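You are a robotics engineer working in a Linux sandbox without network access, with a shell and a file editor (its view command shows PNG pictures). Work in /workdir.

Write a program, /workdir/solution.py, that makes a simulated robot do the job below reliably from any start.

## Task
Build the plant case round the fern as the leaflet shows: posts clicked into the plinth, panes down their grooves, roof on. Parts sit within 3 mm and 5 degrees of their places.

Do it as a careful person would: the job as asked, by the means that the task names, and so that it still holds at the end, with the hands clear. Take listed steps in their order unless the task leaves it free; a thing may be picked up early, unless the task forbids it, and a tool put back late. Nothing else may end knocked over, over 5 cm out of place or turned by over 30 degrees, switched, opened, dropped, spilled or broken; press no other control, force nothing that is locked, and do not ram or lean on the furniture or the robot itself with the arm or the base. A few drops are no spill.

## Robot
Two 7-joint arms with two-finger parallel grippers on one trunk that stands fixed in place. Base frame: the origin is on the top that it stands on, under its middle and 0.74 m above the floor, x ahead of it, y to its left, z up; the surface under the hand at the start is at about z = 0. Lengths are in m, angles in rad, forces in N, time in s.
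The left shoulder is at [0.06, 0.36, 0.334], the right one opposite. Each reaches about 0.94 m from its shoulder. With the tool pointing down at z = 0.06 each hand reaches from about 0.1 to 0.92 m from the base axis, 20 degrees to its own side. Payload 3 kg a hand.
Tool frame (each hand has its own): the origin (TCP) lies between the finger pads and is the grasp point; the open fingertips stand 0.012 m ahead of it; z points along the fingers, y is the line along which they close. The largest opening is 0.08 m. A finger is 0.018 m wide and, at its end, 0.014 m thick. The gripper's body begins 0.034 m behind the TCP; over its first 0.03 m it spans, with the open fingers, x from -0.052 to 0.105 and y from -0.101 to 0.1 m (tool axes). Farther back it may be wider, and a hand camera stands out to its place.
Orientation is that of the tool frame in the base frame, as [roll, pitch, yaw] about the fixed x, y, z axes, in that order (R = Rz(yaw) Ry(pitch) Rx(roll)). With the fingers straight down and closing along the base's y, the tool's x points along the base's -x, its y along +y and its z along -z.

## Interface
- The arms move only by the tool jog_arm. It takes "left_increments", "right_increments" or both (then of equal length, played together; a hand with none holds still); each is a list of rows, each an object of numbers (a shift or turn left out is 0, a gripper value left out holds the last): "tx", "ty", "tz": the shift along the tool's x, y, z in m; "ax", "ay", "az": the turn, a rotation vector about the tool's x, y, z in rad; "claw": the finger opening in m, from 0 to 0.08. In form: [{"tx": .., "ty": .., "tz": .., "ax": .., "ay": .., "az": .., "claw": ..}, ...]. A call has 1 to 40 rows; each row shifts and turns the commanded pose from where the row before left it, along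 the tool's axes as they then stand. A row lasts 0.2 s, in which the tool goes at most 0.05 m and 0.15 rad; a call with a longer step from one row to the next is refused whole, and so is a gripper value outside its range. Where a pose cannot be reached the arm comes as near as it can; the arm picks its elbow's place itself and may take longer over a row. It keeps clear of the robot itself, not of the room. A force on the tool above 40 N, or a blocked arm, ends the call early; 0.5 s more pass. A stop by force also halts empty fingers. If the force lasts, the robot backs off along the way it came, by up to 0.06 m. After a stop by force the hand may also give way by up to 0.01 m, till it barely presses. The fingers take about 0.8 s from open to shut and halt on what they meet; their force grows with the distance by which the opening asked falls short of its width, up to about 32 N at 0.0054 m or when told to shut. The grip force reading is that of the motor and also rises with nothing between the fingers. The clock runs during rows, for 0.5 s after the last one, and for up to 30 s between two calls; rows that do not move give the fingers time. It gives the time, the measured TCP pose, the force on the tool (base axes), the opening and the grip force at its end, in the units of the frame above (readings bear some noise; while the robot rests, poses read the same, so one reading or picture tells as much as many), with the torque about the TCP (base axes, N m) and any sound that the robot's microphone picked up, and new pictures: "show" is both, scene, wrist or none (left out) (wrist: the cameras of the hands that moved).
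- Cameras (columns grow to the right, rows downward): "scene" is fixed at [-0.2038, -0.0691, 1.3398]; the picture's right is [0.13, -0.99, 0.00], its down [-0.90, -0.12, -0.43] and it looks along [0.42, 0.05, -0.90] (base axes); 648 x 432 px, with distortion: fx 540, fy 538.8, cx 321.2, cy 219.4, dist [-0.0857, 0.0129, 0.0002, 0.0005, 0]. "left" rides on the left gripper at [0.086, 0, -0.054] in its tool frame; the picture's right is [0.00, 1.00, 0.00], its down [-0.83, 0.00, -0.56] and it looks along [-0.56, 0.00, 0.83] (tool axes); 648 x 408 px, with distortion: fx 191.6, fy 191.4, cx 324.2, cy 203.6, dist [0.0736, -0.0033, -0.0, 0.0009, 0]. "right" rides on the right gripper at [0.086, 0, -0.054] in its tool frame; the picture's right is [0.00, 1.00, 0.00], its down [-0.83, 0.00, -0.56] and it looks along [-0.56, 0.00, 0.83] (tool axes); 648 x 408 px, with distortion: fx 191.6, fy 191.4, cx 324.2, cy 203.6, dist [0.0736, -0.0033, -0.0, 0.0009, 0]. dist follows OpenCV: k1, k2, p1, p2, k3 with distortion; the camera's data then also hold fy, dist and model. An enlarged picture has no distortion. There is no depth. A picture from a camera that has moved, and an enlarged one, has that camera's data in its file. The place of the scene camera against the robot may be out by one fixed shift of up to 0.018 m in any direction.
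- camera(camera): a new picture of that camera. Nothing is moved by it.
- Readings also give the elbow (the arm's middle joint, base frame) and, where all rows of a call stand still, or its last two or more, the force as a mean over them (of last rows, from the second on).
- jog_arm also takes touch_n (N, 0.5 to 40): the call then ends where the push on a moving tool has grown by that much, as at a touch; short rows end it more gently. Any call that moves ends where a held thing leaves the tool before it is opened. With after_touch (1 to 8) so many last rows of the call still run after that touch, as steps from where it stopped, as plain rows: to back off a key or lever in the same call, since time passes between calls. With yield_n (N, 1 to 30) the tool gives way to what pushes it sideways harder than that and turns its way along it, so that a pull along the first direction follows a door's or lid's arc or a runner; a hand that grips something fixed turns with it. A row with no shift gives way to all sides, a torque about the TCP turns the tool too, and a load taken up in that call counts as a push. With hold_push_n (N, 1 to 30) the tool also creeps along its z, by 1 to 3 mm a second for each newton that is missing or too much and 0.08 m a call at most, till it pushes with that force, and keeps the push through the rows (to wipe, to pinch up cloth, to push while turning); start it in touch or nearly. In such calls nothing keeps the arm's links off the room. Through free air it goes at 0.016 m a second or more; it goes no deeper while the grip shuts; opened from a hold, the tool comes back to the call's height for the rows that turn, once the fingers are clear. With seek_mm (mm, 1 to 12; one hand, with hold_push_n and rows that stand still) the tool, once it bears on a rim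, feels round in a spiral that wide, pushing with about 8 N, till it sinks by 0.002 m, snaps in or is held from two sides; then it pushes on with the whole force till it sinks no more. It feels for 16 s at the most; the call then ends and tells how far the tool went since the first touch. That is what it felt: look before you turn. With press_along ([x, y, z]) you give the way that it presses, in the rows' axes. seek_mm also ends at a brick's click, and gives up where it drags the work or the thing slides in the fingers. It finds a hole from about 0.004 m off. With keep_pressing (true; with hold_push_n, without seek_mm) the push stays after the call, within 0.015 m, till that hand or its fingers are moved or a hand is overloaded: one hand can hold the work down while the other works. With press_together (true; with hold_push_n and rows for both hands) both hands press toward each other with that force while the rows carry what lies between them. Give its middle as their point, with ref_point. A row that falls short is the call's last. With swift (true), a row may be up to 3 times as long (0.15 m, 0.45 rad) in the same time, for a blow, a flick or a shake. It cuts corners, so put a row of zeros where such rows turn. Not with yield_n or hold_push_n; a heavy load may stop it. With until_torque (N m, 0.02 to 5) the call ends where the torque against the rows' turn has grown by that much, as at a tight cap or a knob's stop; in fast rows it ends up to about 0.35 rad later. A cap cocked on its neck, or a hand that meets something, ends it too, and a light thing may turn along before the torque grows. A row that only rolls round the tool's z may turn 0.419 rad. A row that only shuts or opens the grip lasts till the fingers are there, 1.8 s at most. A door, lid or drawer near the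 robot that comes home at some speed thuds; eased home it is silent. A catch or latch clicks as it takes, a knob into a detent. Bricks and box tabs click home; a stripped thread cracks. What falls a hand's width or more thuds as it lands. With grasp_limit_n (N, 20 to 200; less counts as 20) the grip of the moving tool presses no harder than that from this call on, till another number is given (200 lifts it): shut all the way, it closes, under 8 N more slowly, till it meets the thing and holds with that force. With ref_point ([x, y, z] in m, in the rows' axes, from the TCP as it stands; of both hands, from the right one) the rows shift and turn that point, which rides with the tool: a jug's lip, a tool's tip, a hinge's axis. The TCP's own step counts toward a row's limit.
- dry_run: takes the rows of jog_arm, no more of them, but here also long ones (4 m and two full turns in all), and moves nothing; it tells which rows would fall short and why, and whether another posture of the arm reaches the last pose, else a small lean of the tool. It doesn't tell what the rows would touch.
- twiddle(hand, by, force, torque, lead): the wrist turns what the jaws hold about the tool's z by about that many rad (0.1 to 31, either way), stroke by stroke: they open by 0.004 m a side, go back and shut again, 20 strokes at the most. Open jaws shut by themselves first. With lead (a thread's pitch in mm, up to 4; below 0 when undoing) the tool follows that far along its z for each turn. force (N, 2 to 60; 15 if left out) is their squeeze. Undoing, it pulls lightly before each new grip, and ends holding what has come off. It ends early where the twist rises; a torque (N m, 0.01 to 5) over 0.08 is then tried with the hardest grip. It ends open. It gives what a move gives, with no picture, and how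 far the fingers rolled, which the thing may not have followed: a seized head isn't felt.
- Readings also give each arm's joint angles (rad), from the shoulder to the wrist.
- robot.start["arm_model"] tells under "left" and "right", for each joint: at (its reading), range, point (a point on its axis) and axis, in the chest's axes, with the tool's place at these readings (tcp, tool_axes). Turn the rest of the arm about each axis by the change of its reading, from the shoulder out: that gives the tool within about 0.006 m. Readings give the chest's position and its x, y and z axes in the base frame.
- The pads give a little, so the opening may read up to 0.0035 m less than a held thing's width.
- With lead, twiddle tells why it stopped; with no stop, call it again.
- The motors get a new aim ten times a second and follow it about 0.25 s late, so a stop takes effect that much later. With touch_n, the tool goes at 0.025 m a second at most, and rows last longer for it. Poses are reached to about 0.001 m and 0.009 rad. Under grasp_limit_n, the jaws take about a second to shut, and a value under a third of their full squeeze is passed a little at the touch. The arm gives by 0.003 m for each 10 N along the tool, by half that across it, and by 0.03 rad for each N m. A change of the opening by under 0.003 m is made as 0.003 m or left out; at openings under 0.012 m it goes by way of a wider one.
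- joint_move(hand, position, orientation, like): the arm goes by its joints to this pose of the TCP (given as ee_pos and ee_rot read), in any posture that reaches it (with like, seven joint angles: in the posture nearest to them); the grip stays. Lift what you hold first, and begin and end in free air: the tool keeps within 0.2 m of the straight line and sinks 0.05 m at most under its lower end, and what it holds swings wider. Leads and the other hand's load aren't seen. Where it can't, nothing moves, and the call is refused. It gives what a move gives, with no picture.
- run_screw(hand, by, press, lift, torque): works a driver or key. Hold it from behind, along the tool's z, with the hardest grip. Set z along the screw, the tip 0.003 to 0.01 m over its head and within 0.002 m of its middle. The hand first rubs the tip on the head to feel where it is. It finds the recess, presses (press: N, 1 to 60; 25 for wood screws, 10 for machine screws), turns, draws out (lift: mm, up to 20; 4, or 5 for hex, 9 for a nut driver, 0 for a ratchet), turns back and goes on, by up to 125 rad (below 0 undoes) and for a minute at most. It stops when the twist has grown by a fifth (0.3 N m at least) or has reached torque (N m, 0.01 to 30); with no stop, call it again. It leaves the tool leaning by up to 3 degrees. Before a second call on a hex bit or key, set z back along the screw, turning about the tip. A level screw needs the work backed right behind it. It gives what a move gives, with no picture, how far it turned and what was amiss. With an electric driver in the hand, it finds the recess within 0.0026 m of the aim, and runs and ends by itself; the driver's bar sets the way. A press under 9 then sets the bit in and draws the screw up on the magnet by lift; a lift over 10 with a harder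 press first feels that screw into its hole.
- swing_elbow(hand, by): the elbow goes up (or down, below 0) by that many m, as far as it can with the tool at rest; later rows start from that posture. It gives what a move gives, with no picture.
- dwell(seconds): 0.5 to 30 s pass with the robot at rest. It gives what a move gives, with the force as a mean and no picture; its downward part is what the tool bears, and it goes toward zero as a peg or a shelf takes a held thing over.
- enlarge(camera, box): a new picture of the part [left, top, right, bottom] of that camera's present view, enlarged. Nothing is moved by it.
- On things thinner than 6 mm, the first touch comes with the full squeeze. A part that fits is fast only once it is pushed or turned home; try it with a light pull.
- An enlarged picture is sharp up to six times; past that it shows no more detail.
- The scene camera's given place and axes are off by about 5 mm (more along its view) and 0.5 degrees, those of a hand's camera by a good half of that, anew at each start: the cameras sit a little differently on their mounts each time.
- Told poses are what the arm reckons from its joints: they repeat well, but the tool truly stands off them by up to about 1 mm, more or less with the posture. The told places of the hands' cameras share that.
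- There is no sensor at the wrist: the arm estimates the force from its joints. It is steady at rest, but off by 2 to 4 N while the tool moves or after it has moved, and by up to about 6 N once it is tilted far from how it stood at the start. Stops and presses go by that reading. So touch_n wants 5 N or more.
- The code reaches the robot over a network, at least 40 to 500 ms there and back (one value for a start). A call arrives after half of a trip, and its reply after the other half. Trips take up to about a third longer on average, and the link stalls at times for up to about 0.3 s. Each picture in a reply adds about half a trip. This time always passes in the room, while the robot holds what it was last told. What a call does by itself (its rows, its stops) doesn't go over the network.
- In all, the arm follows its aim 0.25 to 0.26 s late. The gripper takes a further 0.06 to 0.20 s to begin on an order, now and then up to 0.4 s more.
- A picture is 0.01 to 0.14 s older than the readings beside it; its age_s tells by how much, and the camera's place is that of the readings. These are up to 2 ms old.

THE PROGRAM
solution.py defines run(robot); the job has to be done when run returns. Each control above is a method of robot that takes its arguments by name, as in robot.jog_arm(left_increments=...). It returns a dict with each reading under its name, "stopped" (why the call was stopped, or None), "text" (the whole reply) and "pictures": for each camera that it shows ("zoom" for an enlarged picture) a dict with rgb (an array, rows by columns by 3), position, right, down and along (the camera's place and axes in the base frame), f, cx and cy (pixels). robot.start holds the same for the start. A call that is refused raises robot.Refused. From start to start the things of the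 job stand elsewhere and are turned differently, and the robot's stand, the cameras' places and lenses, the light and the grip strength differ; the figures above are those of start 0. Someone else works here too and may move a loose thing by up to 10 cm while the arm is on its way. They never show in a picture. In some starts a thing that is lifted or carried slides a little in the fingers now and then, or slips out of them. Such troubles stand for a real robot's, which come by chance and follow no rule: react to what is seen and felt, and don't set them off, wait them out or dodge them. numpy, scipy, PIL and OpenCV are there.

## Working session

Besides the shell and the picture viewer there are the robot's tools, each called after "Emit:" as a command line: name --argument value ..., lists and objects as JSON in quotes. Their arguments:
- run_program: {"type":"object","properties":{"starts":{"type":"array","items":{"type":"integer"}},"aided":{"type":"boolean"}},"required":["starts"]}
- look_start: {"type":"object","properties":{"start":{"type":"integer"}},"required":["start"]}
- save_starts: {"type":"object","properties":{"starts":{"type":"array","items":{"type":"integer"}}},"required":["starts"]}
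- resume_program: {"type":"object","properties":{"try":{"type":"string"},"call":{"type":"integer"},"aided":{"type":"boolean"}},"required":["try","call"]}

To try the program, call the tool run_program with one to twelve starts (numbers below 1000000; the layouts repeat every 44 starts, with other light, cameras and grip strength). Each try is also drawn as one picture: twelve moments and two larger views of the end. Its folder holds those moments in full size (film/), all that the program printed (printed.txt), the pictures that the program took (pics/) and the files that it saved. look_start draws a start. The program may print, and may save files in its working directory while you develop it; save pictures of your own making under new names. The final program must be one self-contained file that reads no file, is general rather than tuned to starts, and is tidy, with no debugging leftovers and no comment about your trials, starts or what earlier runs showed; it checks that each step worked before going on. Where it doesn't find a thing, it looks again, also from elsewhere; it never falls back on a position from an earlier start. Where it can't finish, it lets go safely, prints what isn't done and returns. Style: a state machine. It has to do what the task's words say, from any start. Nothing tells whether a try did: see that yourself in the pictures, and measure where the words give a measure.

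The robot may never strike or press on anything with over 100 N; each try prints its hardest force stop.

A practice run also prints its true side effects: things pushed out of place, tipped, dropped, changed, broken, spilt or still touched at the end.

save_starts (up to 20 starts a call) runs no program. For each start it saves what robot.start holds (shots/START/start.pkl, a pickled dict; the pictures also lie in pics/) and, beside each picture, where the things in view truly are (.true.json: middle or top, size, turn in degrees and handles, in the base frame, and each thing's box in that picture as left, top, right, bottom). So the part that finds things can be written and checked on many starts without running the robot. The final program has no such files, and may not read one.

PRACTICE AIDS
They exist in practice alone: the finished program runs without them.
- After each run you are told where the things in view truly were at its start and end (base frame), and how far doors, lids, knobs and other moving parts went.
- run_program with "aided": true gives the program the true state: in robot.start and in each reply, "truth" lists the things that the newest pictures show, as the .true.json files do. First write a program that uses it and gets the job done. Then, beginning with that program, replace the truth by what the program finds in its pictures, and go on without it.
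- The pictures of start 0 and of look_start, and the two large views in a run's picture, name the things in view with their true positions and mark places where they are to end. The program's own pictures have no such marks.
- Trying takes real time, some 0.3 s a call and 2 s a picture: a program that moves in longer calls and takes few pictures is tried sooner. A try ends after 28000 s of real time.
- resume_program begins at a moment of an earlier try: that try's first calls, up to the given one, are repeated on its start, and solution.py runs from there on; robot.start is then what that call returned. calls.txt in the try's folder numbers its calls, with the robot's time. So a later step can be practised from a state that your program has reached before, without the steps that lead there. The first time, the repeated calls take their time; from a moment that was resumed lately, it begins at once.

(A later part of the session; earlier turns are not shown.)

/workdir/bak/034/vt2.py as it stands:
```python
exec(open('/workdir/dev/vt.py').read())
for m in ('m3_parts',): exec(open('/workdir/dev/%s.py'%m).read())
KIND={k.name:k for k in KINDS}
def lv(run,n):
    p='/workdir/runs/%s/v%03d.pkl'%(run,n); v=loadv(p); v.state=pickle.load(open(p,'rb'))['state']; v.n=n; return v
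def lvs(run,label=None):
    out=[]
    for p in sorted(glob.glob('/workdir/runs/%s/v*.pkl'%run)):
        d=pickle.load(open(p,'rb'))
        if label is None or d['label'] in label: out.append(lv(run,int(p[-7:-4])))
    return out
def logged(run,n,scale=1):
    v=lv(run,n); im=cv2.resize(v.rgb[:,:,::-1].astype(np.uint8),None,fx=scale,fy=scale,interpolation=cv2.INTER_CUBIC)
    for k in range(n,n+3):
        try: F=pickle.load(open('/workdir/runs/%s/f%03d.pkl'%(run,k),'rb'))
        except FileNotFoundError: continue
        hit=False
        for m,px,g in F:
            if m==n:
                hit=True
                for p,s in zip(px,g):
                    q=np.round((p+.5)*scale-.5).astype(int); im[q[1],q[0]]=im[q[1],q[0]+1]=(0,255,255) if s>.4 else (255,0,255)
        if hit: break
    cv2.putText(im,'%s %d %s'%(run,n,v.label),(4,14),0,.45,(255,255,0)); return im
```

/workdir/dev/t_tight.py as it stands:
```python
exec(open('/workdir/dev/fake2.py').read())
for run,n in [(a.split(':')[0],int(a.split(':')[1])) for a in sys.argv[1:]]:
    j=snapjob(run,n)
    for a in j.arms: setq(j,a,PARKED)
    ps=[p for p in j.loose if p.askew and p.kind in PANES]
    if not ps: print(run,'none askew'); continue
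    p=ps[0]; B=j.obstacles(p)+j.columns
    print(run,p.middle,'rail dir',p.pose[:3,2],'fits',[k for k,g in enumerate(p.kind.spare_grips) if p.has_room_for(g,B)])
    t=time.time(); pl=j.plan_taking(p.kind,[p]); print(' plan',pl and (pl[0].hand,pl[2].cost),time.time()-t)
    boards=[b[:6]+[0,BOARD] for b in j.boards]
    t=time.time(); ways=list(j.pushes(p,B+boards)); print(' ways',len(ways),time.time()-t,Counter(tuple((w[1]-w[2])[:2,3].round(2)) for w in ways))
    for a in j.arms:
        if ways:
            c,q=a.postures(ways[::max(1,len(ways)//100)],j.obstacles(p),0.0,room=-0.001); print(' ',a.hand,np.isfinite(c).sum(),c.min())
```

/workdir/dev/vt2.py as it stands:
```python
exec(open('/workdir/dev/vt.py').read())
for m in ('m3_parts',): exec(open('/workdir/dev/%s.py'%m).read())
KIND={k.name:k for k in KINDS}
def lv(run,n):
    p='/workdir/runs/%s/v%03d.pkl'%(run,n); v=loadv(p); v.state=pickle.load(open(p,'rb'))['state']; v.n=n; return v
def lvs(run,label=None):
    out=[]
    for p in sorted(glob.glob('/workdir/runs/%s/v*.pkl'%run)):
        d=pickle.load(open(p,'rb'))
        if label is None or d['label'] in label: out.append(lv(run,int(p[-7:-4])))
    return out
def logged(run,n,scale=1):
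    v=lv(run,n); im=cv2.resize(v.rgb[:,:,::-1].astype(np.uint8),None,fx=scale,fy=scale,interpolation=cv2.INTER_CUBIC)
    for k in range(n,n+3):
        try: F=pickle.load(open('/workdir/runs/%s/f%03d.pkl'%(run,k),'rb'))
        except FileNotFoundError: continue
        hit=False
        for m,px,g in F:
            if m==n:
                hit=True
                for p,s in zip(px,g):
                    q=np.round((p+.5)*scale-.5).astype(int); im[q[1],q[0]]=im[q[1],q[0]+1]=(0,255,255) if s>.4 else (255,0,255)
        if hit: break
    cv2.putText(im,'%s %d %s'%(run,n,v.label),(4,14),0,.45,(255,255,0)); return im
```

Emit:
run_program --starts '[3022,3023,3024,3025,3026,3027,3028,3029,3030,3031,3032,3033]' --aided true

```text
start 3022: the program ran to its end; ended at 521 s after 340 calls; force stops 0; side effects: none; picture: runs/045_start3022/film.png
truly, at the start (base frame, m): slate plinth middle [0.31, -0.066, 0.015], turned -161.0 degrees; potted button fern middle [0.088, -0.224, 0.051], turned -24.0 degrees; long pane middle [0.438, -0.375, 0.075], turned -90.0 degrees; short pane middle [0.273, -0.375, 0.075], turned -90.0 degrees; short pane middle [0.328, -0.375, 0.075], turned -90.0 degrees; long pane middle [0.383, -0.375, 0.075], turned -90.0 degrees; hipped roof middle [0.437, 0.29, 0.047], turned 97.0 degrees; corner post middle [0.215, 0.34, 0.087], turned -90.0 degrees; corner post middle [0.215, 0.27, 0.087], turned -90.0 degrees; corner post middle [0.215, 0.2, 0.087], turned -90.0 degrees; corner post middle [0.215, 0.13, 0.087], turned -90.0 degrees; case leaflet middle [0.59, -0.07, 0.133], turned -90.0 degrees; left case parts board middle [0.32, 0.235, 0.014], turned -90.0 degrees; potted snake plant middle [0.603, 0.485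, 0.289], turned 90.0 degrees; right case parts board middle [0.32, -0.375, 0.019], turned -90.0 degrees; yellow cloth middle [0.398, 0.548, 0.025], its own corners [[0.466, 0.612, 0.001], [0.411, 0.528, 0.001], [0.316, 0.416, 0.001], [0.359, 0.641, 0.004]], 25% lying open
truly, at the end (base frame, m): slate plinth middle [0.311, -0.065, 0.015], turned -162.0 degrees; potted button fern middle [0.31, -0.065, 0.073], turned -21.0 degrees; long pane middle [0.293, -0.008, 0.088], turned 18.0 degrees; short pane middle [0.234, -0.09, 0.088], turned -72.0 degrees; short pane middle [0.387, -0.041, 0.088], turned -72.0 degrees; long pane middle [0.329, -0.122, 0.088], turned -162.0 degrees; hipped roof middle [0.311, -0.065, 0.188], turned 18.0 degrees; corner post middle [0.254, -0.147, 0.082], turned -73.0 degrees; corner post middle [0.217, -0.033, 0.082], turned 19.0 degrees; corner post middle [0.369, 0.017, 0.082], turned 108.0 degrees; corner post middle [0.406, -0.098, 0.082], turned -72.0 degrees
offsets
test offset 0 -22
test offset 0 0
test offset 0 -22
test offset 0 -22
the case is built
t 520.6 calls 340 cpu 65 MB 383

start 3023: the program ran to its end; ended at 872 s after 469 calls; force stops 0; side effects: none; picture: runs/045_start3023/film.png
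truly, at the start (base frame, m): slate plinth middle [0.38, 0.026, 0.015], turned -147.0 degrees; potted button fern middle [0.24, -0.242, 0.06], turned -25.0 degrees; long pane middle [0.488, -0.275, 0.075], turned -90.0 degrees; short pane middle [0.323, -0.275, 0.075], turned -90.0 degrees; short pane middle [0.378, -0.275, 0.075], turned -90.0 degrees; long pane middle [0.433, -0.275, 0.075], turned -90.0 degrees; hipped roof middle [0.43, 0.377, 0.047], turned 97.0 degrees; corner post middle [0.233, 0.432, 0.087], turned -87.0 degrees; corner post middle [0.237, 0.362, 0.087], turned -87.0 degrees; corner post middle [0.241, 0.292, 0.087], turned -87.0 degrees; corner post middle [0.246, 0.222, 0.087], turned -87.0 degrees; case leaflet middle [0.64, 0.03, 0.133], turned -90.0 degrees; potted snake plant middle [0.653, 0.585, 0.289], turned 90.0 degrees; left case parts board middle [0.344, 0.333, 0.014], turned -87.0 degrees; right case parts board middle [0.37, -0.275, 0.019], turned -90.0 degrees
truly, at the end (base frame, m): slate plinth middle [0.38, 0.026, 0.015], turned -147.0 degrees; potted button fern middle [0.38, 0.026, 0.073], turned -67.0 degrees; long pane middle [0.413, -0.023, 0.088], turned -147.0 degrees; short pane middle [0.448, 0.07, 0.088], turned -57.0 degrees; short pane middle [0.313, -0.017, 0.088], turned -57.0 degrees; long pane middle [0.347, 0.077, 0.088], turned 33.0 degrees; hipped roof middle [0.38, 0.026, 0.188], turned 33.0 degrees; corner post middle [0.346, -0.067, 0.082], turned -148.0 degrees; corner post middle [0.28, 0.033, 0.082], turned -57.0 degrees; corner post middle [0.414, 0.12, 0.082], turned 123.0 degrees; corner post middle [0.48, 0.02, 0.082], turned -147.0 degrees
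{'kind': 'short pane', 'nth': 1, 'frac': 0.40081490947119824}
dropped by the test
the short pane lay too tight for a grip
the short pane lay too tight for a grip
the short pane lay too tight for a grip
the case is built
t 871.7 calls 469 cpu 173 MB 578

start 3024: the program ran to its end; ended at 839 s after 463 calls; force stops 0; side effects: none; picture: runs/045_start3024/film.png
truly, at the start (base frame, m): slate plinth middle [0.3, 0.015, 0.015], turned -55.0 degrees; potted button fern middle [0.148, -0.224, 0.051], turned 60.0 degrees; long pane middle [0.488, -0.275, 0.075], turned -90.0 degrees; short pane middle [0.323, -0.275, 0.075], turned -90.0 degrees; short pane middle [0.378, -0.275, 0.075], turned -90.0 degrees; long pane middle [0.433, -0.275, 0.075], turned -90.0 degrees; hipped roof middle [0.427, 0.357, 0.047], turned -89.0 degrees; corner post middle [0.238, 0.437, 0.087], turned -88.0 degrees; corner post middle [0.241, 0.367, 0.087], turned -88.0 degrees; corner post middle [0.243, 0.297, 0.087], turned -88.0 degrees; corner post middle [0.245, 0.227, 0.087], turned -88.0 degrees; case leaflet middle [0.643, 0.055, 0.133], turned -91.0 degrees; left case parts board middle [0.347, 0.336, 0.014], turned -88.0 degrees; potted snake plant middle [0.653, 0.585, 0.289], turned 90.0 degrees; right case parts board middle [0.37, -0.275, 0.019], turned -90.0 degrees; yellow cloth middle [0.448, 0.648, 0.025], its own corners [[0.516, 0.712, 0.001], [0.461, 0.628, 0.001], [0.366, 0.516, 0.001], [0.409, 0.741, 0.004]], 25% lying open
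truly, at the end (base frame, m): slate plinth middle [0.3, 0.015, 0.015], turned -55.0 degrees; potted button fern middle [0.299, 0.015, 0.073], turned 31.0 degrees; long pane middle [0.25, -0.019, 0.088], turned -55.0 degrees; short pane middle [0.345, -0.051, 0.088], turned -145.0 degrees; short pane middle [0.254, 0.081, 0.088], turned 35.0 degrees; long pane middle [0.349, 0.05, 0.088], turned -56.0 degrees; hipped roof middle [0.3, 0.016, 0.188], turned -55.0 degrees; corner post middle [0.395, -0.017, 0.082], turned -145.0 degrees; corner post middle [0.205, 0.046, 0.082], turned 124.0 degrees; corner post middle [0.296, -0.085, 0.082], turned 125.0 degrees; corner post middle [0.303, 0.115, 0.082], turned -146.0 degrees
{'kind': 'short pane', 'nth': 1, 'frac': 0.201030178958639}
the fern is not where it was seen
the left arm was stopped on its way
the left arm was stopped on its way
the left arm was stopped on its way
the left arm was stopped on its way
the fern is laid aside for a new grip
dropped by the test
the case is built
t 838.6 calls 452 cpu 157 MB 560

start 3025: the program ran to its end; ended at 899 s after 471 calls; force stops 0; side effects: none; picture: runs/045_start3025/film.png
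truly, at the start (base frame, m): slate plinth middle [0.323, -0.084, 0.015], turned 65.0 degrees; potted button fern middle [0.128, -0.126, 0.027], turned -82.0 degrees; long pane middle [0.488, -0.375, 0.075], turned -90.0 degrees; short pane middle [0.323, -0.375, 0.075], turned -90.0 degrees; short pane middle [0.378, -0.375, 0.075], turned -90.0 degrees; long pane middle [0.433, -0.375, 0.075], turned -90.0 degrees; hipped roof middle [0.39, 0.239, 0.047], turned 47.0 degrees; corner post middle [0.246, 0.342, 0.087], turned -89.0 degrees; corner post middle [0.248, 0.272, 0.087], turned -89.0 degrees; corner post middle [0.249, 0.202, 0.087], turned -89.0 degrees; corner post middle [0.251, 0.132, 0.087], turned -89.0 degrees; left case parts board middle [0.353, 0.239, 0.014], turned -89.0 degrees; right case parts board middle [0.37, -0.375, 0.019], turned -90.0 degrees; case leaflet middle [0.646, -0.082, 0.133], turned -91.0 degrees; potted snake plant middle [0.653, 0.485, 0.289], turned 90.0 degrees
truly, at the end (base frame, m): slate plinth middle [0.323, -0.085, 0.015], turned 65.0 degrees; potted button fern middle [0.321, -0.084, 0.073], turned -96.0 degrees; long pane middle [0.377, -0.11, 0.088], turned 65.0 degrees; short pane middle [0.323, -0.375, 0.075], turned -90.0 degrees; short pane middle [0.378, -0.375, 0.075], turned -90.0 degrees; long pane middle [0.478, -0.223, 0.011], turned -80.0 degrees; hipped roof middle [0.39, 0.239, 0.047], turned 47.0 degrees; corner post middle [0.235, -0.132, 0.082], turned 65.0 degrees; corner post middle [0.302, 0.013, 0.082], turned 155.0 degrees; corner post middle [0.411, -0.037, 0.082], turned -25.0 degrees; corner post middle [0.343, -0.182, 0.082], turned -115.0 degrees
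{'kind': 'long pane', 'nth': 1, 'frac': 0.628293578390067}
the fern is laid aside for a new grip
dropped by the test
no arm can take the long pane
no arm can take the long pane
no arm can take the long pane
no arm can take the long pane
no arm can take the long pane
no arm can take the long pane
no arm can take the long pane
no arm can take the long pane
no arm can take the long pane
no arm can take the long pane
no arm can take the long pane
not done: long pane, short pane, short pane, roof
t 898.9 calls 471 cpu 305 MB 586

start 3026: the program ran to its end; ended at 1154 s after 542 calls; force stops 0; side effects: none; picture: runs/045_start3026/film.png
truly, at the start (base frame, m): slate plinth middle [0.398, 0.037, 0.015], turned 4.0 degrees; potted button fern middle [0.147, -0.174, 0.051], turned 7.0 degrees; long pane middle [0.488, -0.275, 0.075], turned -90.0 degrees; short pane middle [0.323, -0.275, 0.075], turned -90.0 degrees; short pane middle [0.378, -0.275, 0.075], turned -90.0 degrees; long pane middle [0.433, -0.275, 0.075], turned -90.0 degrees; hipped roof middle [0.397, 0.361, 0.047], turned 142.0 degrees; corner post middle [0.256, 0.441, 0.087], turned -91.0 degrees; corner post middle [0.254, 0.371, 0.087], turned -91.0 degrees; corner post middle [0.252, 0.301, 0.087], turned -91.0 degrees; corner post middle [0.25, 0.231, 0.087], turned -91.0 degrees; potted snake plant middle [0.653, 0.585, 0.289], turned 90.0 degrees; case leaflet middle [0.642, 0.037, 0.133], turned -90.0 degrees; left case parts board middle [0.358, 0.333, 0.014], turned -91.0 degrees; yellow cloth middle [0.448, 0.648, 0.025], its own corners [[0.516, 0.712, 0.001], [0.461, 0.628, 0.001], [0.366, 0.516, 0.001], [0.409, 0.741, 0.004]], 25% lying open; right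 case parts board middle [0.37, -0.275, 0.019], turned -90.0 degrees
truly, at the end (base frame, m): slate plinth middle [0.398, 0.037, 0.015], turned 4.0 degrees; potted button fern middle [0.398, 0.038, 0.073], turned 56.0 degrees; long pane middle [0.394, 0.097, 0.088], turned 4.0 degrees; short pane middle [0.323, -0.275, 0.075], turned -90.0 degrees; short pane middle [0.377, -0.28, 0.074], turned -90.0 degrees; long pane middle [0.43, -0.177, 0.025], turned -51.0 degrees; hipped roof middle [0.397, 0.361, 0.047], turned 142.0 degrees; corner post middle [0.323, -0.028, 0.082], turned -176.0 degrees; corner post middle [0.482, -0.017, 0.082], turned -176.0 degrees; corner post middle [0.314, 0.092, 0.082], turned -177.0 degrees; corner post middle [0.474, 0.103, 0.082], turned -86.0 degrees
{'kind': 'long pane', 'nth': 1, 'frac': 0.43479021701687115}
dropped by the test
the fingers did not close on the long pane
the fingers did not close on the long pane
the fingers did not close on the long pane
the fingers did not close on the long pane
the fingers did not close on the long pane
the fingers did not close on the long pane
the long pane has to be taken in another way
the fingers did not close on the long pane
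the fingers did not close on the long pane
the fingers did not close on the long pane
the fingers did not close on the long pane
not done: long pane, short pane, short pane, roof
t 1154.4 calls 542 cpu 285 MB 585

start 3027: the program ran to its end; ended at 727 s after 423 calls; force stops 0; side effects: none; picture: runs/045_start3027/film.png
truly, at the start (base frame, m): slate plinth middle [0.289, 0.076, 0.015], turned 153.0 degrees; potted button fern middle [0.268, -0.181, 0.06], turned -23.0 degrees; long pane middle [0.489, -0.225, 0.075], turned -90.0 degrees; short pane middle [0.324, -0.225, 0.075], turned -90.0 degrees; short pane middle [0.379, -0.225, 0.075], turned -90.0 degrees; long pane middle [0.434, -0.225, 0.075], turned -90.0 degrees; hipped roof middle [0.479, 0.44, 0.047], turned -165.0 degrees; corner post middle [0.238, 0.491, 0.087], turned -90.0 degrees; corner post middle [0.238, 0.421, 0.087], turned -90.0 degrees; corner post middle [0.238, 0.351, 0.087], turned -90.0 degrees; corner post middle [0.237, 0.281, 0.087], turned -90.0 degrees; case leaflet middle [0.64, 0.08, 0.133], turned -90.0 degrees; potted snake plant middle [0.652, 0.635, 0.289], turned 90.0 degrees; left case parts board middle [0.343, 0.386, 0.014], turned -90.0 degrees; yellow cloth middle [0.447, 0.698, 0.025], its own corners [[0.515, 0.763, 0.001], [0.461, 0.678, 0.001], [0.366, 0.566, 0.001], [0.409, 0.791, 0.004]], 25% lying open
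truly, at the end (base frame, m): slate plinth middle [0.288, 0.075, 0.015], turned 153.0 degrees; potted button fern middle [0.288, 0.075, 0.073], turned -128.0 degrees; long pane middle [0.315, 0.13, 0.088], turned -27.0 degrees; short pane middle [0.36, 0.04, 0.088], turned -117.0 degrees; short pane middle [0.217, 0.111, 0.088], turned -117.0 degrees; long pane middle [0.261, 0.021, 0.088], turned -27.0 degrees; hipped roof middle [0.288, 0.075, 0.188], turned 153.0 degrees; corner post middle [0.332, -0.014, 0.082], turned 153.0 degrees; corner post middle [0.19, 0.058, 0.082], turned -118.0 degrees; corner post middle [0.386, 0.093, 0.082], turned -27.0 degrees; corner post middle [0.244, 0.165, 0.082], turned -117.0 degrees
{'kind': 'short pane', 'nth': 1, 'frac': 0.4536305650206052}
dropped by the test
the short pane lay too tight for a grip
the case is built
t 726.5 calls 423 cpu 126 MB 568

start 3028: the program ran to its end; ended at 870 s after 538 calls; force stops 0; side effects: none; picture: runs/045_start3028/film.png
truly, at the start (base frame, m): slate plinth middle [0.376, 0.065, 0.015], turned 10.0 degrees; potted button fern middle [0.248, -0.166, 0.06], turned 117.0 degrees; long pane middle [0.488, -0.275, 0.075], turned -90.0 degrees; short pane middle [0.323, -0.275, 0.075], turned -90.0 degrees; short pane middle [0.378, -0.275, 0.075], turned -90.0 degrees; long pane middle [0.433, -0.275, 0.075], turned -90.0 degrees; hipped roof middle [0.472, 0.372, 0.047], turned -48.0 degrees; corner post middle [0.265, 0.44, 0.087], turned -90.0 degrees; corner post middle [0.265, 0.37, 0.087], turned -90.0 degrees; corner post middle [0.265, 0.3, 0.087], turned -90.0 degrees; corner post middle [0.265, 0.23, 0.087], turned -90.0 degrees; case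 leaflet middle [0.64, 0.03, 0.133], turned -90.0 degrees; left case parts board middle [0.37, 0.335, 0.014], turned -90.0 degrees; potted snake plant middle [0.653, 0.585, 0.289], turned 90.0 degrees; right case parts board middle [0.37, -0.275, 0.019], turned -90.0 degrees; yellow cloth middle [0.448, 0.648, 0.025], its own corners [[0.516, 0.712, 0.001], [0.461, 0.628, 0.001], [0.366, 0.516, 0.001], [0.409, 0.741, 0.004]], 25% lying open
truly, at the end (base frame, m): slate plinth middle [0.376, 0.066, 0.015], turned 9.0 degrees; potted button fern middle [0.375, 0.067, 0.073], turned 141.0 degrees; long pane middle [0.365, 0.126, 0.088], turned 9.0 degrees; short pane middle [0.455, 0.08, 0.088], turned 99.0 degrees; short pane middle [0.297, 0.052, 0.088], turned -81.0 degrees; long pane middle [0.386, 0.007, 0.088], turned 10.0 degrees; hipped roof middle [0.375, 0.065, 0.188], turned -170.0 degrees; corner post middle [0.306, -0.006, 0.082], turned -170.0 degrees; corner post middle [0.287, 0.112, 0.082], turned 10.0 degrees; corner post middle [0.445, 0.138, 0.082], turned 99.0 degrees; corner post middle [0.464, 0.02, 0.082], turned -80.0 degrees
offsets
test offset 0 0
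test offset 0.015 0
the long pane may have shifted in the fingers
test offset 0 22
the short pane may have shifted in the fingers
test offset 0.015 0
the short pane may have shifted in the fingers
the case is built
t 869.6 calls 538 cpu 105 MB 387

start 3029: the program ran to its end; ended at 988 s after 520 calls; force stops 0; side effects: none; picture: runs/045_start3029/film.png
truly, at the start (base frame, m): slate plinth middle [0.397, 0.018, 0.015], turned 12.0 degrees; potted button fern middle [0.243, -0.222, 0.06], turned 120.0 degrees; long pane middle [0.489, -0.325, 0.075], turned -90.0 degrees; short pane middle [0.324, -0.325, 0.075], turned -90.0 degrees; short pane middle [0.379, -0.325, 0.075], turned -90.0 degrees; long pane middle [0.434, -0.325, 0.075], turned -90.0 degrees; hipped roof middle [0.452, 0.303, 0.047], turned 175.0 degrees; corner post middle [0.263, 0.402, 0.087], turned -91.0 degrees; corner post middle [0.262, 0.332, 0.087], turned -91.0 degrees; corner post middle [0.26, 0.262, 0.087], turned -91.0 degrees; corner post middle [0.259, 0.192, 0.087], turned -91.0 degrees; potted snake plant middle [0.652, 0.535, 0.289], turned 90.0 degrees; right case parts board middle [0.37, -0.325, 0.019], turned -90.0 degrees; case leaflet middle [0.641, -0.006, 0.133], turned -90.0 degrees; left case parts board middle [0.366, 0.295, 0.014], turned -91.0 degrees; yellow cloth middle [0.447, 0.598, 0.025], its own corners [[0.515, 0.663, 0.001], [0.461, 0.578, 0.001], [0.366, 0.466, 0.001], [0.409, 0.691, 0.004]], 25% lying open
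truly, at the end (base frame, m): slate plinth middle [0.397, 0.018, 0.015], turned 12.0 degrees; potted button fern middle [0.396, 0.017, 0.073], turned 128.0 degrees; long pane middle [0.384, 0.077, 0.088], turned 12.0 degrees; short pane middle [0.319, 0.002, 0.088], turned -78.0 degrees; short pane middle [0.475, 0.035, 0.088], turned 102.0 degrees; long pane middle [0.409, -0.041, 0.088], turned 12.0 degrees; hipped roof middle [0.396, 0.018, 0.188], turned -168.0 degrees; corner post middle [0.306, 0.061, 0.082], turned -78.0 degrees; corner post middle [0.331, -0.057, 0.082], turned -78.0 degrees; corner post middle [0.487, -0.024, 0.082], turned 102.0 degrees; corner post middle [0.463, 0.093, 0.082], turned -168.0 degrees
truly, parts that move: brown carton right top flap turns from 90 (shut) to 0 (open) degrees: -0 at the start, -0 to -0 on the way, -0 at the end
offsets
the case is not where it was seen
the post has to be taken in another way
test offset 0.03 0
the long pane may have shifted in the fingers
test offset 0 0
test offset 0 -22
the fingers did not close on the short pane
test offset -0.03 0
the short pane may have shifted in the fingers
test offset 0 -22
the fingers did not close on the short pane
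test offset 0.03 0
the short pane may have shifted in the fingers
the case is built
t 987.5 calls 520 cpu 108 MB 411

start 3030: the program ran to its end; ended at 951 s after 431 calls; force stops 0; side effects: none; picture: runs/045_start3030/film.png
truly, at the start (base frame, m): slate plinth middle [0.274, -0.072, 0.015], turned 115.0 degrees; potted button fern middle [0.212, -0.306, 0.06], turned 126.0 degrees; long pane middle [0.438, -0.375, 0.075], turned -90.0 degrees; short pane middle [0.273, -0.375, 0.075], turned -90.0 degrees; short pane middle [0.328, -0.375, 0.075], turned -90.0 degrees; long pane middle [0.383, -0.375, 0.075], turned -90.0 degrees; hipped roof middle [0.458, 0.264, 0.047], turned -170.0 degrees; corner post middle [0.2, 0.348, 0.087], turned -91.0 degrees; corner post middle [0.199, 0.278, 0.087], turned -91.0 degrees; corner post middle [0.198, 0.208, 0.087], turned -91.0 degrees; corner post middle [0.197, 0.138, 0.087], turned -91.0 degrees; case leaflet middle [0.593, -0.094, 0.133], turned -90.0 degrees; left case parts board middle [0.303, 0.241, 0.014], turned -91.0 degrees; potted snake plant middle [0.603, 0.485, 0.289], turned 90.0 degrees; right case parts board middle [0.32, -0.375, 0.019], turned -90.0 degrees
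truly, at the end (base frame, m): slate plinth middle [0.273, -0.071, 0.015], turned 115.0 degrees; potted button fern middle [0.272, -0.071, 0.073], turned 94.0 degrees; long pane middle [0.327, -0.046, 0.088], turned -64.0 degrees; short pane middle [0.238, 0.001, 0.088], turned 26.0 degrees; short pane middle [0.307, -0.143, 0.088], turned -154.0 degrees; long pane middle [0.218, -0.097, 0.088], turned -64.0 degrees; hipped roof middle [0.272, -0.072, 0.188], turned 115.0 degrees; corner post middle [0.253, -0.169, 0.082], turned 25.0 degrees; corner post middle [0.184, -0.025, 0.082], turned -65.0 degrees; corner post middle [0.361, -0.118, 0.082], turned 115.0 degrees; corner post middle [0.293, 0.027, 0.082], turned -155.0 degrees
{'kind': 'short pane', 'nth': 1, 'frac': 0.2601641892450933}
dropped by the test
the right arm was stopped on its way
the case is built
t 950.5 calls 431 cpu 119 MB 573

start 3031: the program ran to its end; ended at 681 s after 352 calls; force stops 0; side effects: none; picture: runs/045_start3031/film.png
truly, at the start (base frame, m): slate plinth middle [0.264, -0.016, 0.015], turned 103.0 degrees; potted button fern middle [0.067, -0.17, 0.051], turned -45.0 degrees; long pane middle [0.438, -0.325, 0.075], turned -90.0 degrees; short pane middle [0.273, -0.325, 0.075], turned -90.0 degrees; short pane middle [0.328, -0.325, 0.075], turned -90.0 degrees; long pane middle [0.383, -0.325, 0.075], turned -90.0 degrees; hipped roof middle [0.326, 0.255, 0.047], turned 97.0 degrees; corner post middle [0.201, 0.383, 0.087], turned -87.0 degrees; corner post middle [0.205, 0.313, 0.087], turned -87.0 degrees; corner post middle [0.209, 0.244, 0.087], turned -87.0 degrees; corner post middle [0.213, 0.174, 0.087], turned -87.0 degrees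; potted snake plant middle [0.603, 0.535, 0.289], turned 90.0 degrees; case leaflet middle [0.59, -0.02, 0.133], turned -90.0 degrees; left case parts board middle [0.311, 0.284, 0.014], turned -87.0 degrees; yellow cloth middle [0.398, 0.598, 0.025], its own corners [[0.466, 0.662, 0.001], [0.411, 0.578, 0.001], [0.316, 0.466, 0.001], [0.359, 0.691, 0.004]], 25% lying open; right case parts board middle [0.32, -0.325, 0.019], turned -90.0 degrees
truly, at the end (base frame, m): slate plinth middle [0.264, -0.017, 0.015], turned 103.0 degrees; potted button fern middle [0.264, -0.017, 0.073], turned 47.0 degrees; long pane middle [0.322, -0.003, 0.088], turned -77.0 degrees; short pane middle [0.281, -0.095, 0.088], turned 13.0 degrees; short pane middle [0.246, 0.06, 0.088], turned 13.0 degrees; long pane middle [0.206, -0.031, 0.088], turned 103.0 degrees; hipped roof middle [0.264, -0.016, 0.188], turned 103.0 degrees; corner post middle [0.223, -0.108, 0.082], turned -167.0 degrees; corner post middle [0.188, 0.048, 0.082], turned 13.0 degrees; corner post middle [0.34, -0.082, 0.082], turned -167.0 degrees; corner post middle [0.305, 0.074, 0.082], turned -77.0 degrees
{'kind': 'long pane', 'nth': 1, 'frac': 0.3149879349993838}
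dropped by the test
the case is built
t 680.6 calls 352 cpu 76 MB 387

start 3032: the program ran to its end; ended at 840 s after 408 calls; force stops 0; side effects: none; picture: runs/045_start3032/film.png
truly, at the start (base frame, m): slate plinth middle [0.34, 0.027, 0.015], turned 170.0 degrees; potted button fern middle [0.152, -0.196, 0.051], turned 119.0 degrees; long pane middle [0.488, -0.275, 0.075], turned -90.0 degrees; short pane middle [0.323, -0.275, 0.075], turned -90.0 degrees; short pane middle [0.378, -0.275, 0.075], turned -90.0 degrees; long pane middle [0.433, -0.275, 0.075], turned -90.0 degrees; hipped roof middle [0.382, 0.348, 0.047], turned -15.0 degrees; corner post middle [0.246, 0.457, 0.087], turned -90.0 degrees; corner post middle [0.246, 0.387, 0.087], turned -90.0 degrees; corner post middle [0.247, 0.317, 0.087], turned -90.0 degrees; corner post middle [0.247, 0.247, 0.087], turned -90.0 degrees; potted snake plant middle [0.653, 0.585, 0.289], turned 90.0 degrees; case leaflet middle [0.64, 0.03, 0.133], turned -90.0 degrees; left case parts board middle [0.351, 0.353, 0.014], turned -90.0 degrees; yellow cloth middle [0.448, 0.648, 0.025], its own corners [[0.516, 0.712, 0.001], [0.461, 0.628, 0.001], [0.366, 0.516, 0.001], [0.409, 0.741, 0.004]], 25% lying open; right case parts board middle [0.37, -0.275, 0.019], turned -90.0 degrees
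truly, at the end (base frame, m): slate plinth middle [0.34, 0.027, 0.015], turned 170.0 degrees; potted button fern middle [0.34, 0.027, 0.073], turned 124.0 degrees; long pane middle [0.35, 0.086, 0.088], turned -10.0 degrees; short pane middle [0.419, 0.014, 0.088], turned -100.0 degrees; short pane middle [0.261, 0.041, 0.088], turned 80.0 degrees; long pane middle [0.329, -0.031, 0.088], turned -10.0 degrees; hipped roof middle [0.339, 0.028, 0.188], turned -10.0 degrees; corner post middle [0.272, 0.1, 0.082], turned -100.0 degrees; corner post middle [0.251, -0.018, 0.082], turned -100.0 degrees; corner post middle [0.408, -0.046, 0.082], turned 170.0 degrees; corner post middle [0.429, 0.073, 0.082], turned 171.0 degrees
{'kind': 'short pane', 'nth': 1, 'frac': 0.2137676459905845}
dropped by the test
the case is built
t 839.4 calls 408 cpu 94 MB 561

start 3033: the program ran to its end; ended at 1027 s after 611 calls; force stops 0; side effects: none; picture: runs/045_start3033/film.png
truly, at the start (base frame, m): slate plinth middle [0.383, -0.048, 0.015], turned 163.0 degrees; potted button fern middle [0.224, -0.339, 0.06], turned 113.0 degrees; long pane middle [0.488, -0.375, 0.075], turned -90.0 degrees; short pane middle [0.323, -0.375, 0.075], turned -90.0 degrees; short pane middle [0.378, -0.375, 0.075], turned -90.0 degrees; long pane middle [0.433, -0.375, 0.075], turned -90.0 degrees; hipped roof middle [0.438, 0.291, 0.047], turned -75.0 degrees; corner post middle [0.254, 0.356, 0.087], turned -92.0 degrees; corner post middle [0.252, 0.286, 0.087], turned -92.0 degrees; corner post middle [0.249, 0.216, 0.087], turned -92.0 degrees; corner post middle [0.247, 0.146, 0.087], turned -92.0 degrees; case leaflet middle [0.64, -0.07, 0.133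], turned -90.0 degrees; potted snake plant middle [0.653, 0.485, 0.289], turned 90.0 degrees; left case parts board middle [0.355, 0.247, 0.014], turned -92.0 degrees; yellow cloth middle [0.448, 0.548, 0.025], its own corners [[0.516, 0.612, 0.001], [0.461, 0.528, 0.001], [0.366, 0.416, 0.001], [0.409, 0.641, 0.004]], 25% lying open; right case parts board middle [0.37, -0.375, 0.019], turned -90.0 degrees
truly, at the end (base frame, m): slate plinth middle [0.383, -0.048, 0.015], turned 163.0 degrees; potted button fern middle [0.383, -0.048, 0.073], turned 127.0 degrees; long pane middle [0.366, -0.105, 0.088], turned -17.0 degrees; short pane middle [0.46, -0.073, 0.088], turned -107.0 degrees; short pane middle [0.307, -0.024, 0.088], turned 72.0 degrees; long pane middle [0.402, 0.009, 0.088], turned -17.0 degrees; hipped roof middle [0.383, -0.048, 0.188], turned 162.0 degrees; corner post middle [0.477, -0.015, 0.082], turned -18.0 degrees; corner post middle [0.325, 0.033, 0.082], turned 73.0 degrees; corner post middle [0.289, -0.081, 0.082], turned -18.0 degrees; corner post middle [0.442, -0.129, 0.082], turned -18.0 degrees
truly, parts that move: brown carton right top flap turns from 90 (shut) to 0 (open) degrees: -0 at the start, -0 to -0 on the way, -0 at the end
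offsets
the post did not come up
test offset 0 22
the fingers did not close on the long pane
test offset 0 22
the fingers did not close on the long pane
test offset 0.03 0
the hand met something at the long pane
test offset 0.03 0
the hand met something at the long pane
test offset 0.03 0
the long pane may have shifted in the fingers
test offset 0 0
test offset 0.03 0
the hand met something at the short pane
test offset 0.015 0
the short pane may have shifted in the fingers
the case is built
t 1027.0 calls 611 cpu 135 MB 408
```

```bash
cd /workdir && mkdir -p bak/045 && cp dev/m*.py bak/045/; awk '/dropped by the test/{f=1} f' runs/045_start3026/log.txt | grep -A1 "# sight\|# plan\| take jog" | grep -v "^--\|sight jog\|approach\|recover" | cut -c1-200 | head -32; ls runs/045_start3025/s*.pkl | tail -12 | tr '\n' ' '; python3 dev/t_tight.py 045_start3025:$(ls runs/045_start3025/s[0-9]*.pkl | tail -5 | head -1 | sed 's/.*\/s//;s/.pkl//') | sed 's/np.float64//g'
```

```text
  # plan long pane right 9.1582 [-52.5  15.  124. ] rot [90.  0.  0.]
  # sight <long pane [ 491.3 -147.2   17. ] rot [ 80.96 -10.84 -52.98] sup 0.53/0>
    truth long pane [0.439, -0.183, 0.026] yaw -53.0 tilt 82 mine-true [-0.5 -1.6  1.2] yaw -53.0 tilt 81.1
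  # sight <long pane [ 491.4 -147.    16.6] rot [ 81.21 -10.95 -53.04] sup 0.53/0>
    truth long pane [0.439, -0.183, 0.026] yaw -53.0 tilt 82 mine-true [-0.5 -1.4  0.4] yaw -53.0 tilt 81.4
239 take jog right t 429.5 [0.3607, -0.1719, 0.0438] [2.985, -0.187, -0.929] F [0.0, -0.9, 1.5] o 0.024 {'touch_n': 8, 'e': '0.2 0.1 0.1'}  
240 take jog right t 432.5 [0.3611, -0.1742, 0.0354] [2.985, -0.187, -0.929] F [-1.1, -0.9, 2.1] o 0.024 {'touch_n': 5, 'e': '0.8 1.7 7.3'} stopped in row 11 (right hand): the force on the tool change
241 take jog right t 433.6 [0.361, -0.1741, 0.0354] [2.985, -0.187, -0.929] F [-0.8, -1.0, 1.7] o 0.0 {'e': '0.6 0.0 0.0'}  
!! the fingers did not close on the long pane
  # plan long pane right 10.1265 [-52.5  15.  124. ] rot [ -90.    0. -180.]
  # sight <long pane [ 489.3 -146.5   16.6] rot [ 81.72 -11.33 -53.7 ] sup 0.55/0>
    truth long pane [0.438, -0.183, 0.026] yaw -53.0 tilt 82 mine-true [-2.  -0.4 -0.2] yaw -53.7 tilt 81.9
  # sight <long pane [ 489.5 -146.4   16.6] rot [ 81.65 -11.3  -53.68] sup 0.54/0>
    truth long pane [0.438, -0.183, 0.026] yaw -53.0 tilt 82 mine-true [-1.8 -0.3 -0. ] yaw -53.7 tilt 81.8
270 take jog right t 505.6 [0.3581, -0.1699, 0.0424] [-3.0, 0.199, 2.206] F [0.1, -1.5, 1.4] o 0.024 {'touch_n': 8, 'e': '0.0 0.2 -0.0'}  
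271 take jog right t 508.7 [0.3582, -0.1719, 0.0343] [-3.002, 0.199, 2.206] F [-0.5, -1.5, 2.4] o 0.024 {'touch_n': 5, 'e': '0.1 2.1 7.4'} stopped in row 12 (right hand): the force on the tool changed
272 take jog right t 510.0 [0.3583, -0.1718, 0.0343] [-2.992, 0.197, 2.208] F [-0.4, -1.2, 1.3] o 0.0 {'e': '0.2 0.3 -0.1'}  
!! the fingers did not close on the long pane
  # plan long pane right 10.0124 [-52.5  15.  124. ] rot [90.  0.  0.]
  # sight <long pane [ 490.2 -147.2   17.1] rot [ 81.09 -10.9  -53.83] sup 0.51/0>
    truth long pane [0.438, -0.182, 0.025] yaw -54.0 tilt 82 mine-true [-1.2 -1.9  2.1] yaw -53.8 tilt 81.2
  # sight <long pane [ 490.4 -146.4   16.6] rot [ 81.38 -10.91 -53.85] sup 0.52/0>
    truth long pane [0.438, -0.182, 0.025] yaw -54.0 tilt 82 mine-true [-1.  -1.1  1.2] yaw -53.8 tilt 81.5
305 take jog right t 579.5 [0.3594, -0.1699, 0.0438] [2.995, -0.188, -0.942] F [-0.4, 0.4, 0.9] o 0.024 {'touch_n': 8, 'e': '0.3 -0.2 0.5'}  
306 take jog right t 582.8 [0.3593, -0.1715, 0.0346] [2.995, -0.19, -0.942] F [-0.8, -0.1, 2.1] o 0.024 {'touch_n': 5, 'e': '0.4 2.1 6.8'} stopped in row 13 (right hand): the force on the tool changed
307 take jog right t 583.9 [0.3593, -0.1714, 0.0346] [2.995, -0.19, -0.942] F [-0.5, 0.0, 1.6] o 0.0 {'e': '0.3 0.4 -0.1'}  
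!! the fingers did not close on the long pane
  # plan long pane right 11.4524 [-52.5  15.  124. ] rot [90.  0.  0.]
  # sight <long pane [ 489.8 -146.    17.6] rot [ 81.5  -11.08 -53.54] sup 0.53/0>
    truth long pane [0.437, -0.181, 0.025] yaw -54.0 tilt 82 mine-true [-0.5 -2.   2.1] yaw -53.5 tilt 81.7
  # sight <long pane [ 489.9 -145.6   16.9] rot [ 81.64 -11.12 -53.56] sup 0.54/0>
    truth long pane [0.437, -0.181, 0.025] yaw -54.0 tilt 82 mine-true [-0.4 -1.6  1.2] yaw -53.6 tilt 81.8
runs/045_start3025/s253.pkl runs/045_start3025/s276.pkl runs/045_start3025/s297.pkl runs/045_start3025/s316.pkl runs/045_start3025/s338.pkl runs/045_start3025/s360.pkl runs/045_start3025/s382.pkl runs/045_start3025/s404.pkl runs/045_start3025/s425.pkl runs/045_start3025/s446.pkl runs/045_start3025/s468.pkl runs/045_start3025/start.pkl 045_start3025 [ 0.478 -0.223  0.009] rail dir [0.985 0.175 0.001] fits []
 plan None 0.11860537528991699
 ways 0 0.02812361717224121 Counter()
```

```bash
cd /workdir && cat > /tmp/a.py <<'E'
exec(open('/workdir/dev/vt2.py').read())
a=[v for v in lvs('045_start3026',['sight'])][-2:]; b=[v for v in lvs('045_start3025',['survey'])][-4:-2]
ims=[cv2.resize(logged('045_start3026',v.n),(600,378)) for v in a]+[cv2.resize(v.rgb[:,:,::-1].astype(np.uint8),(600,378)) for v in b]
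cv2.imwrite('/workdir/view/m1.png',np.vstack([np.hstack(ims[:2]),np.hstack(ims[2:])]))
E
python3 /tmp/a.py
```

```text
(no output)
```

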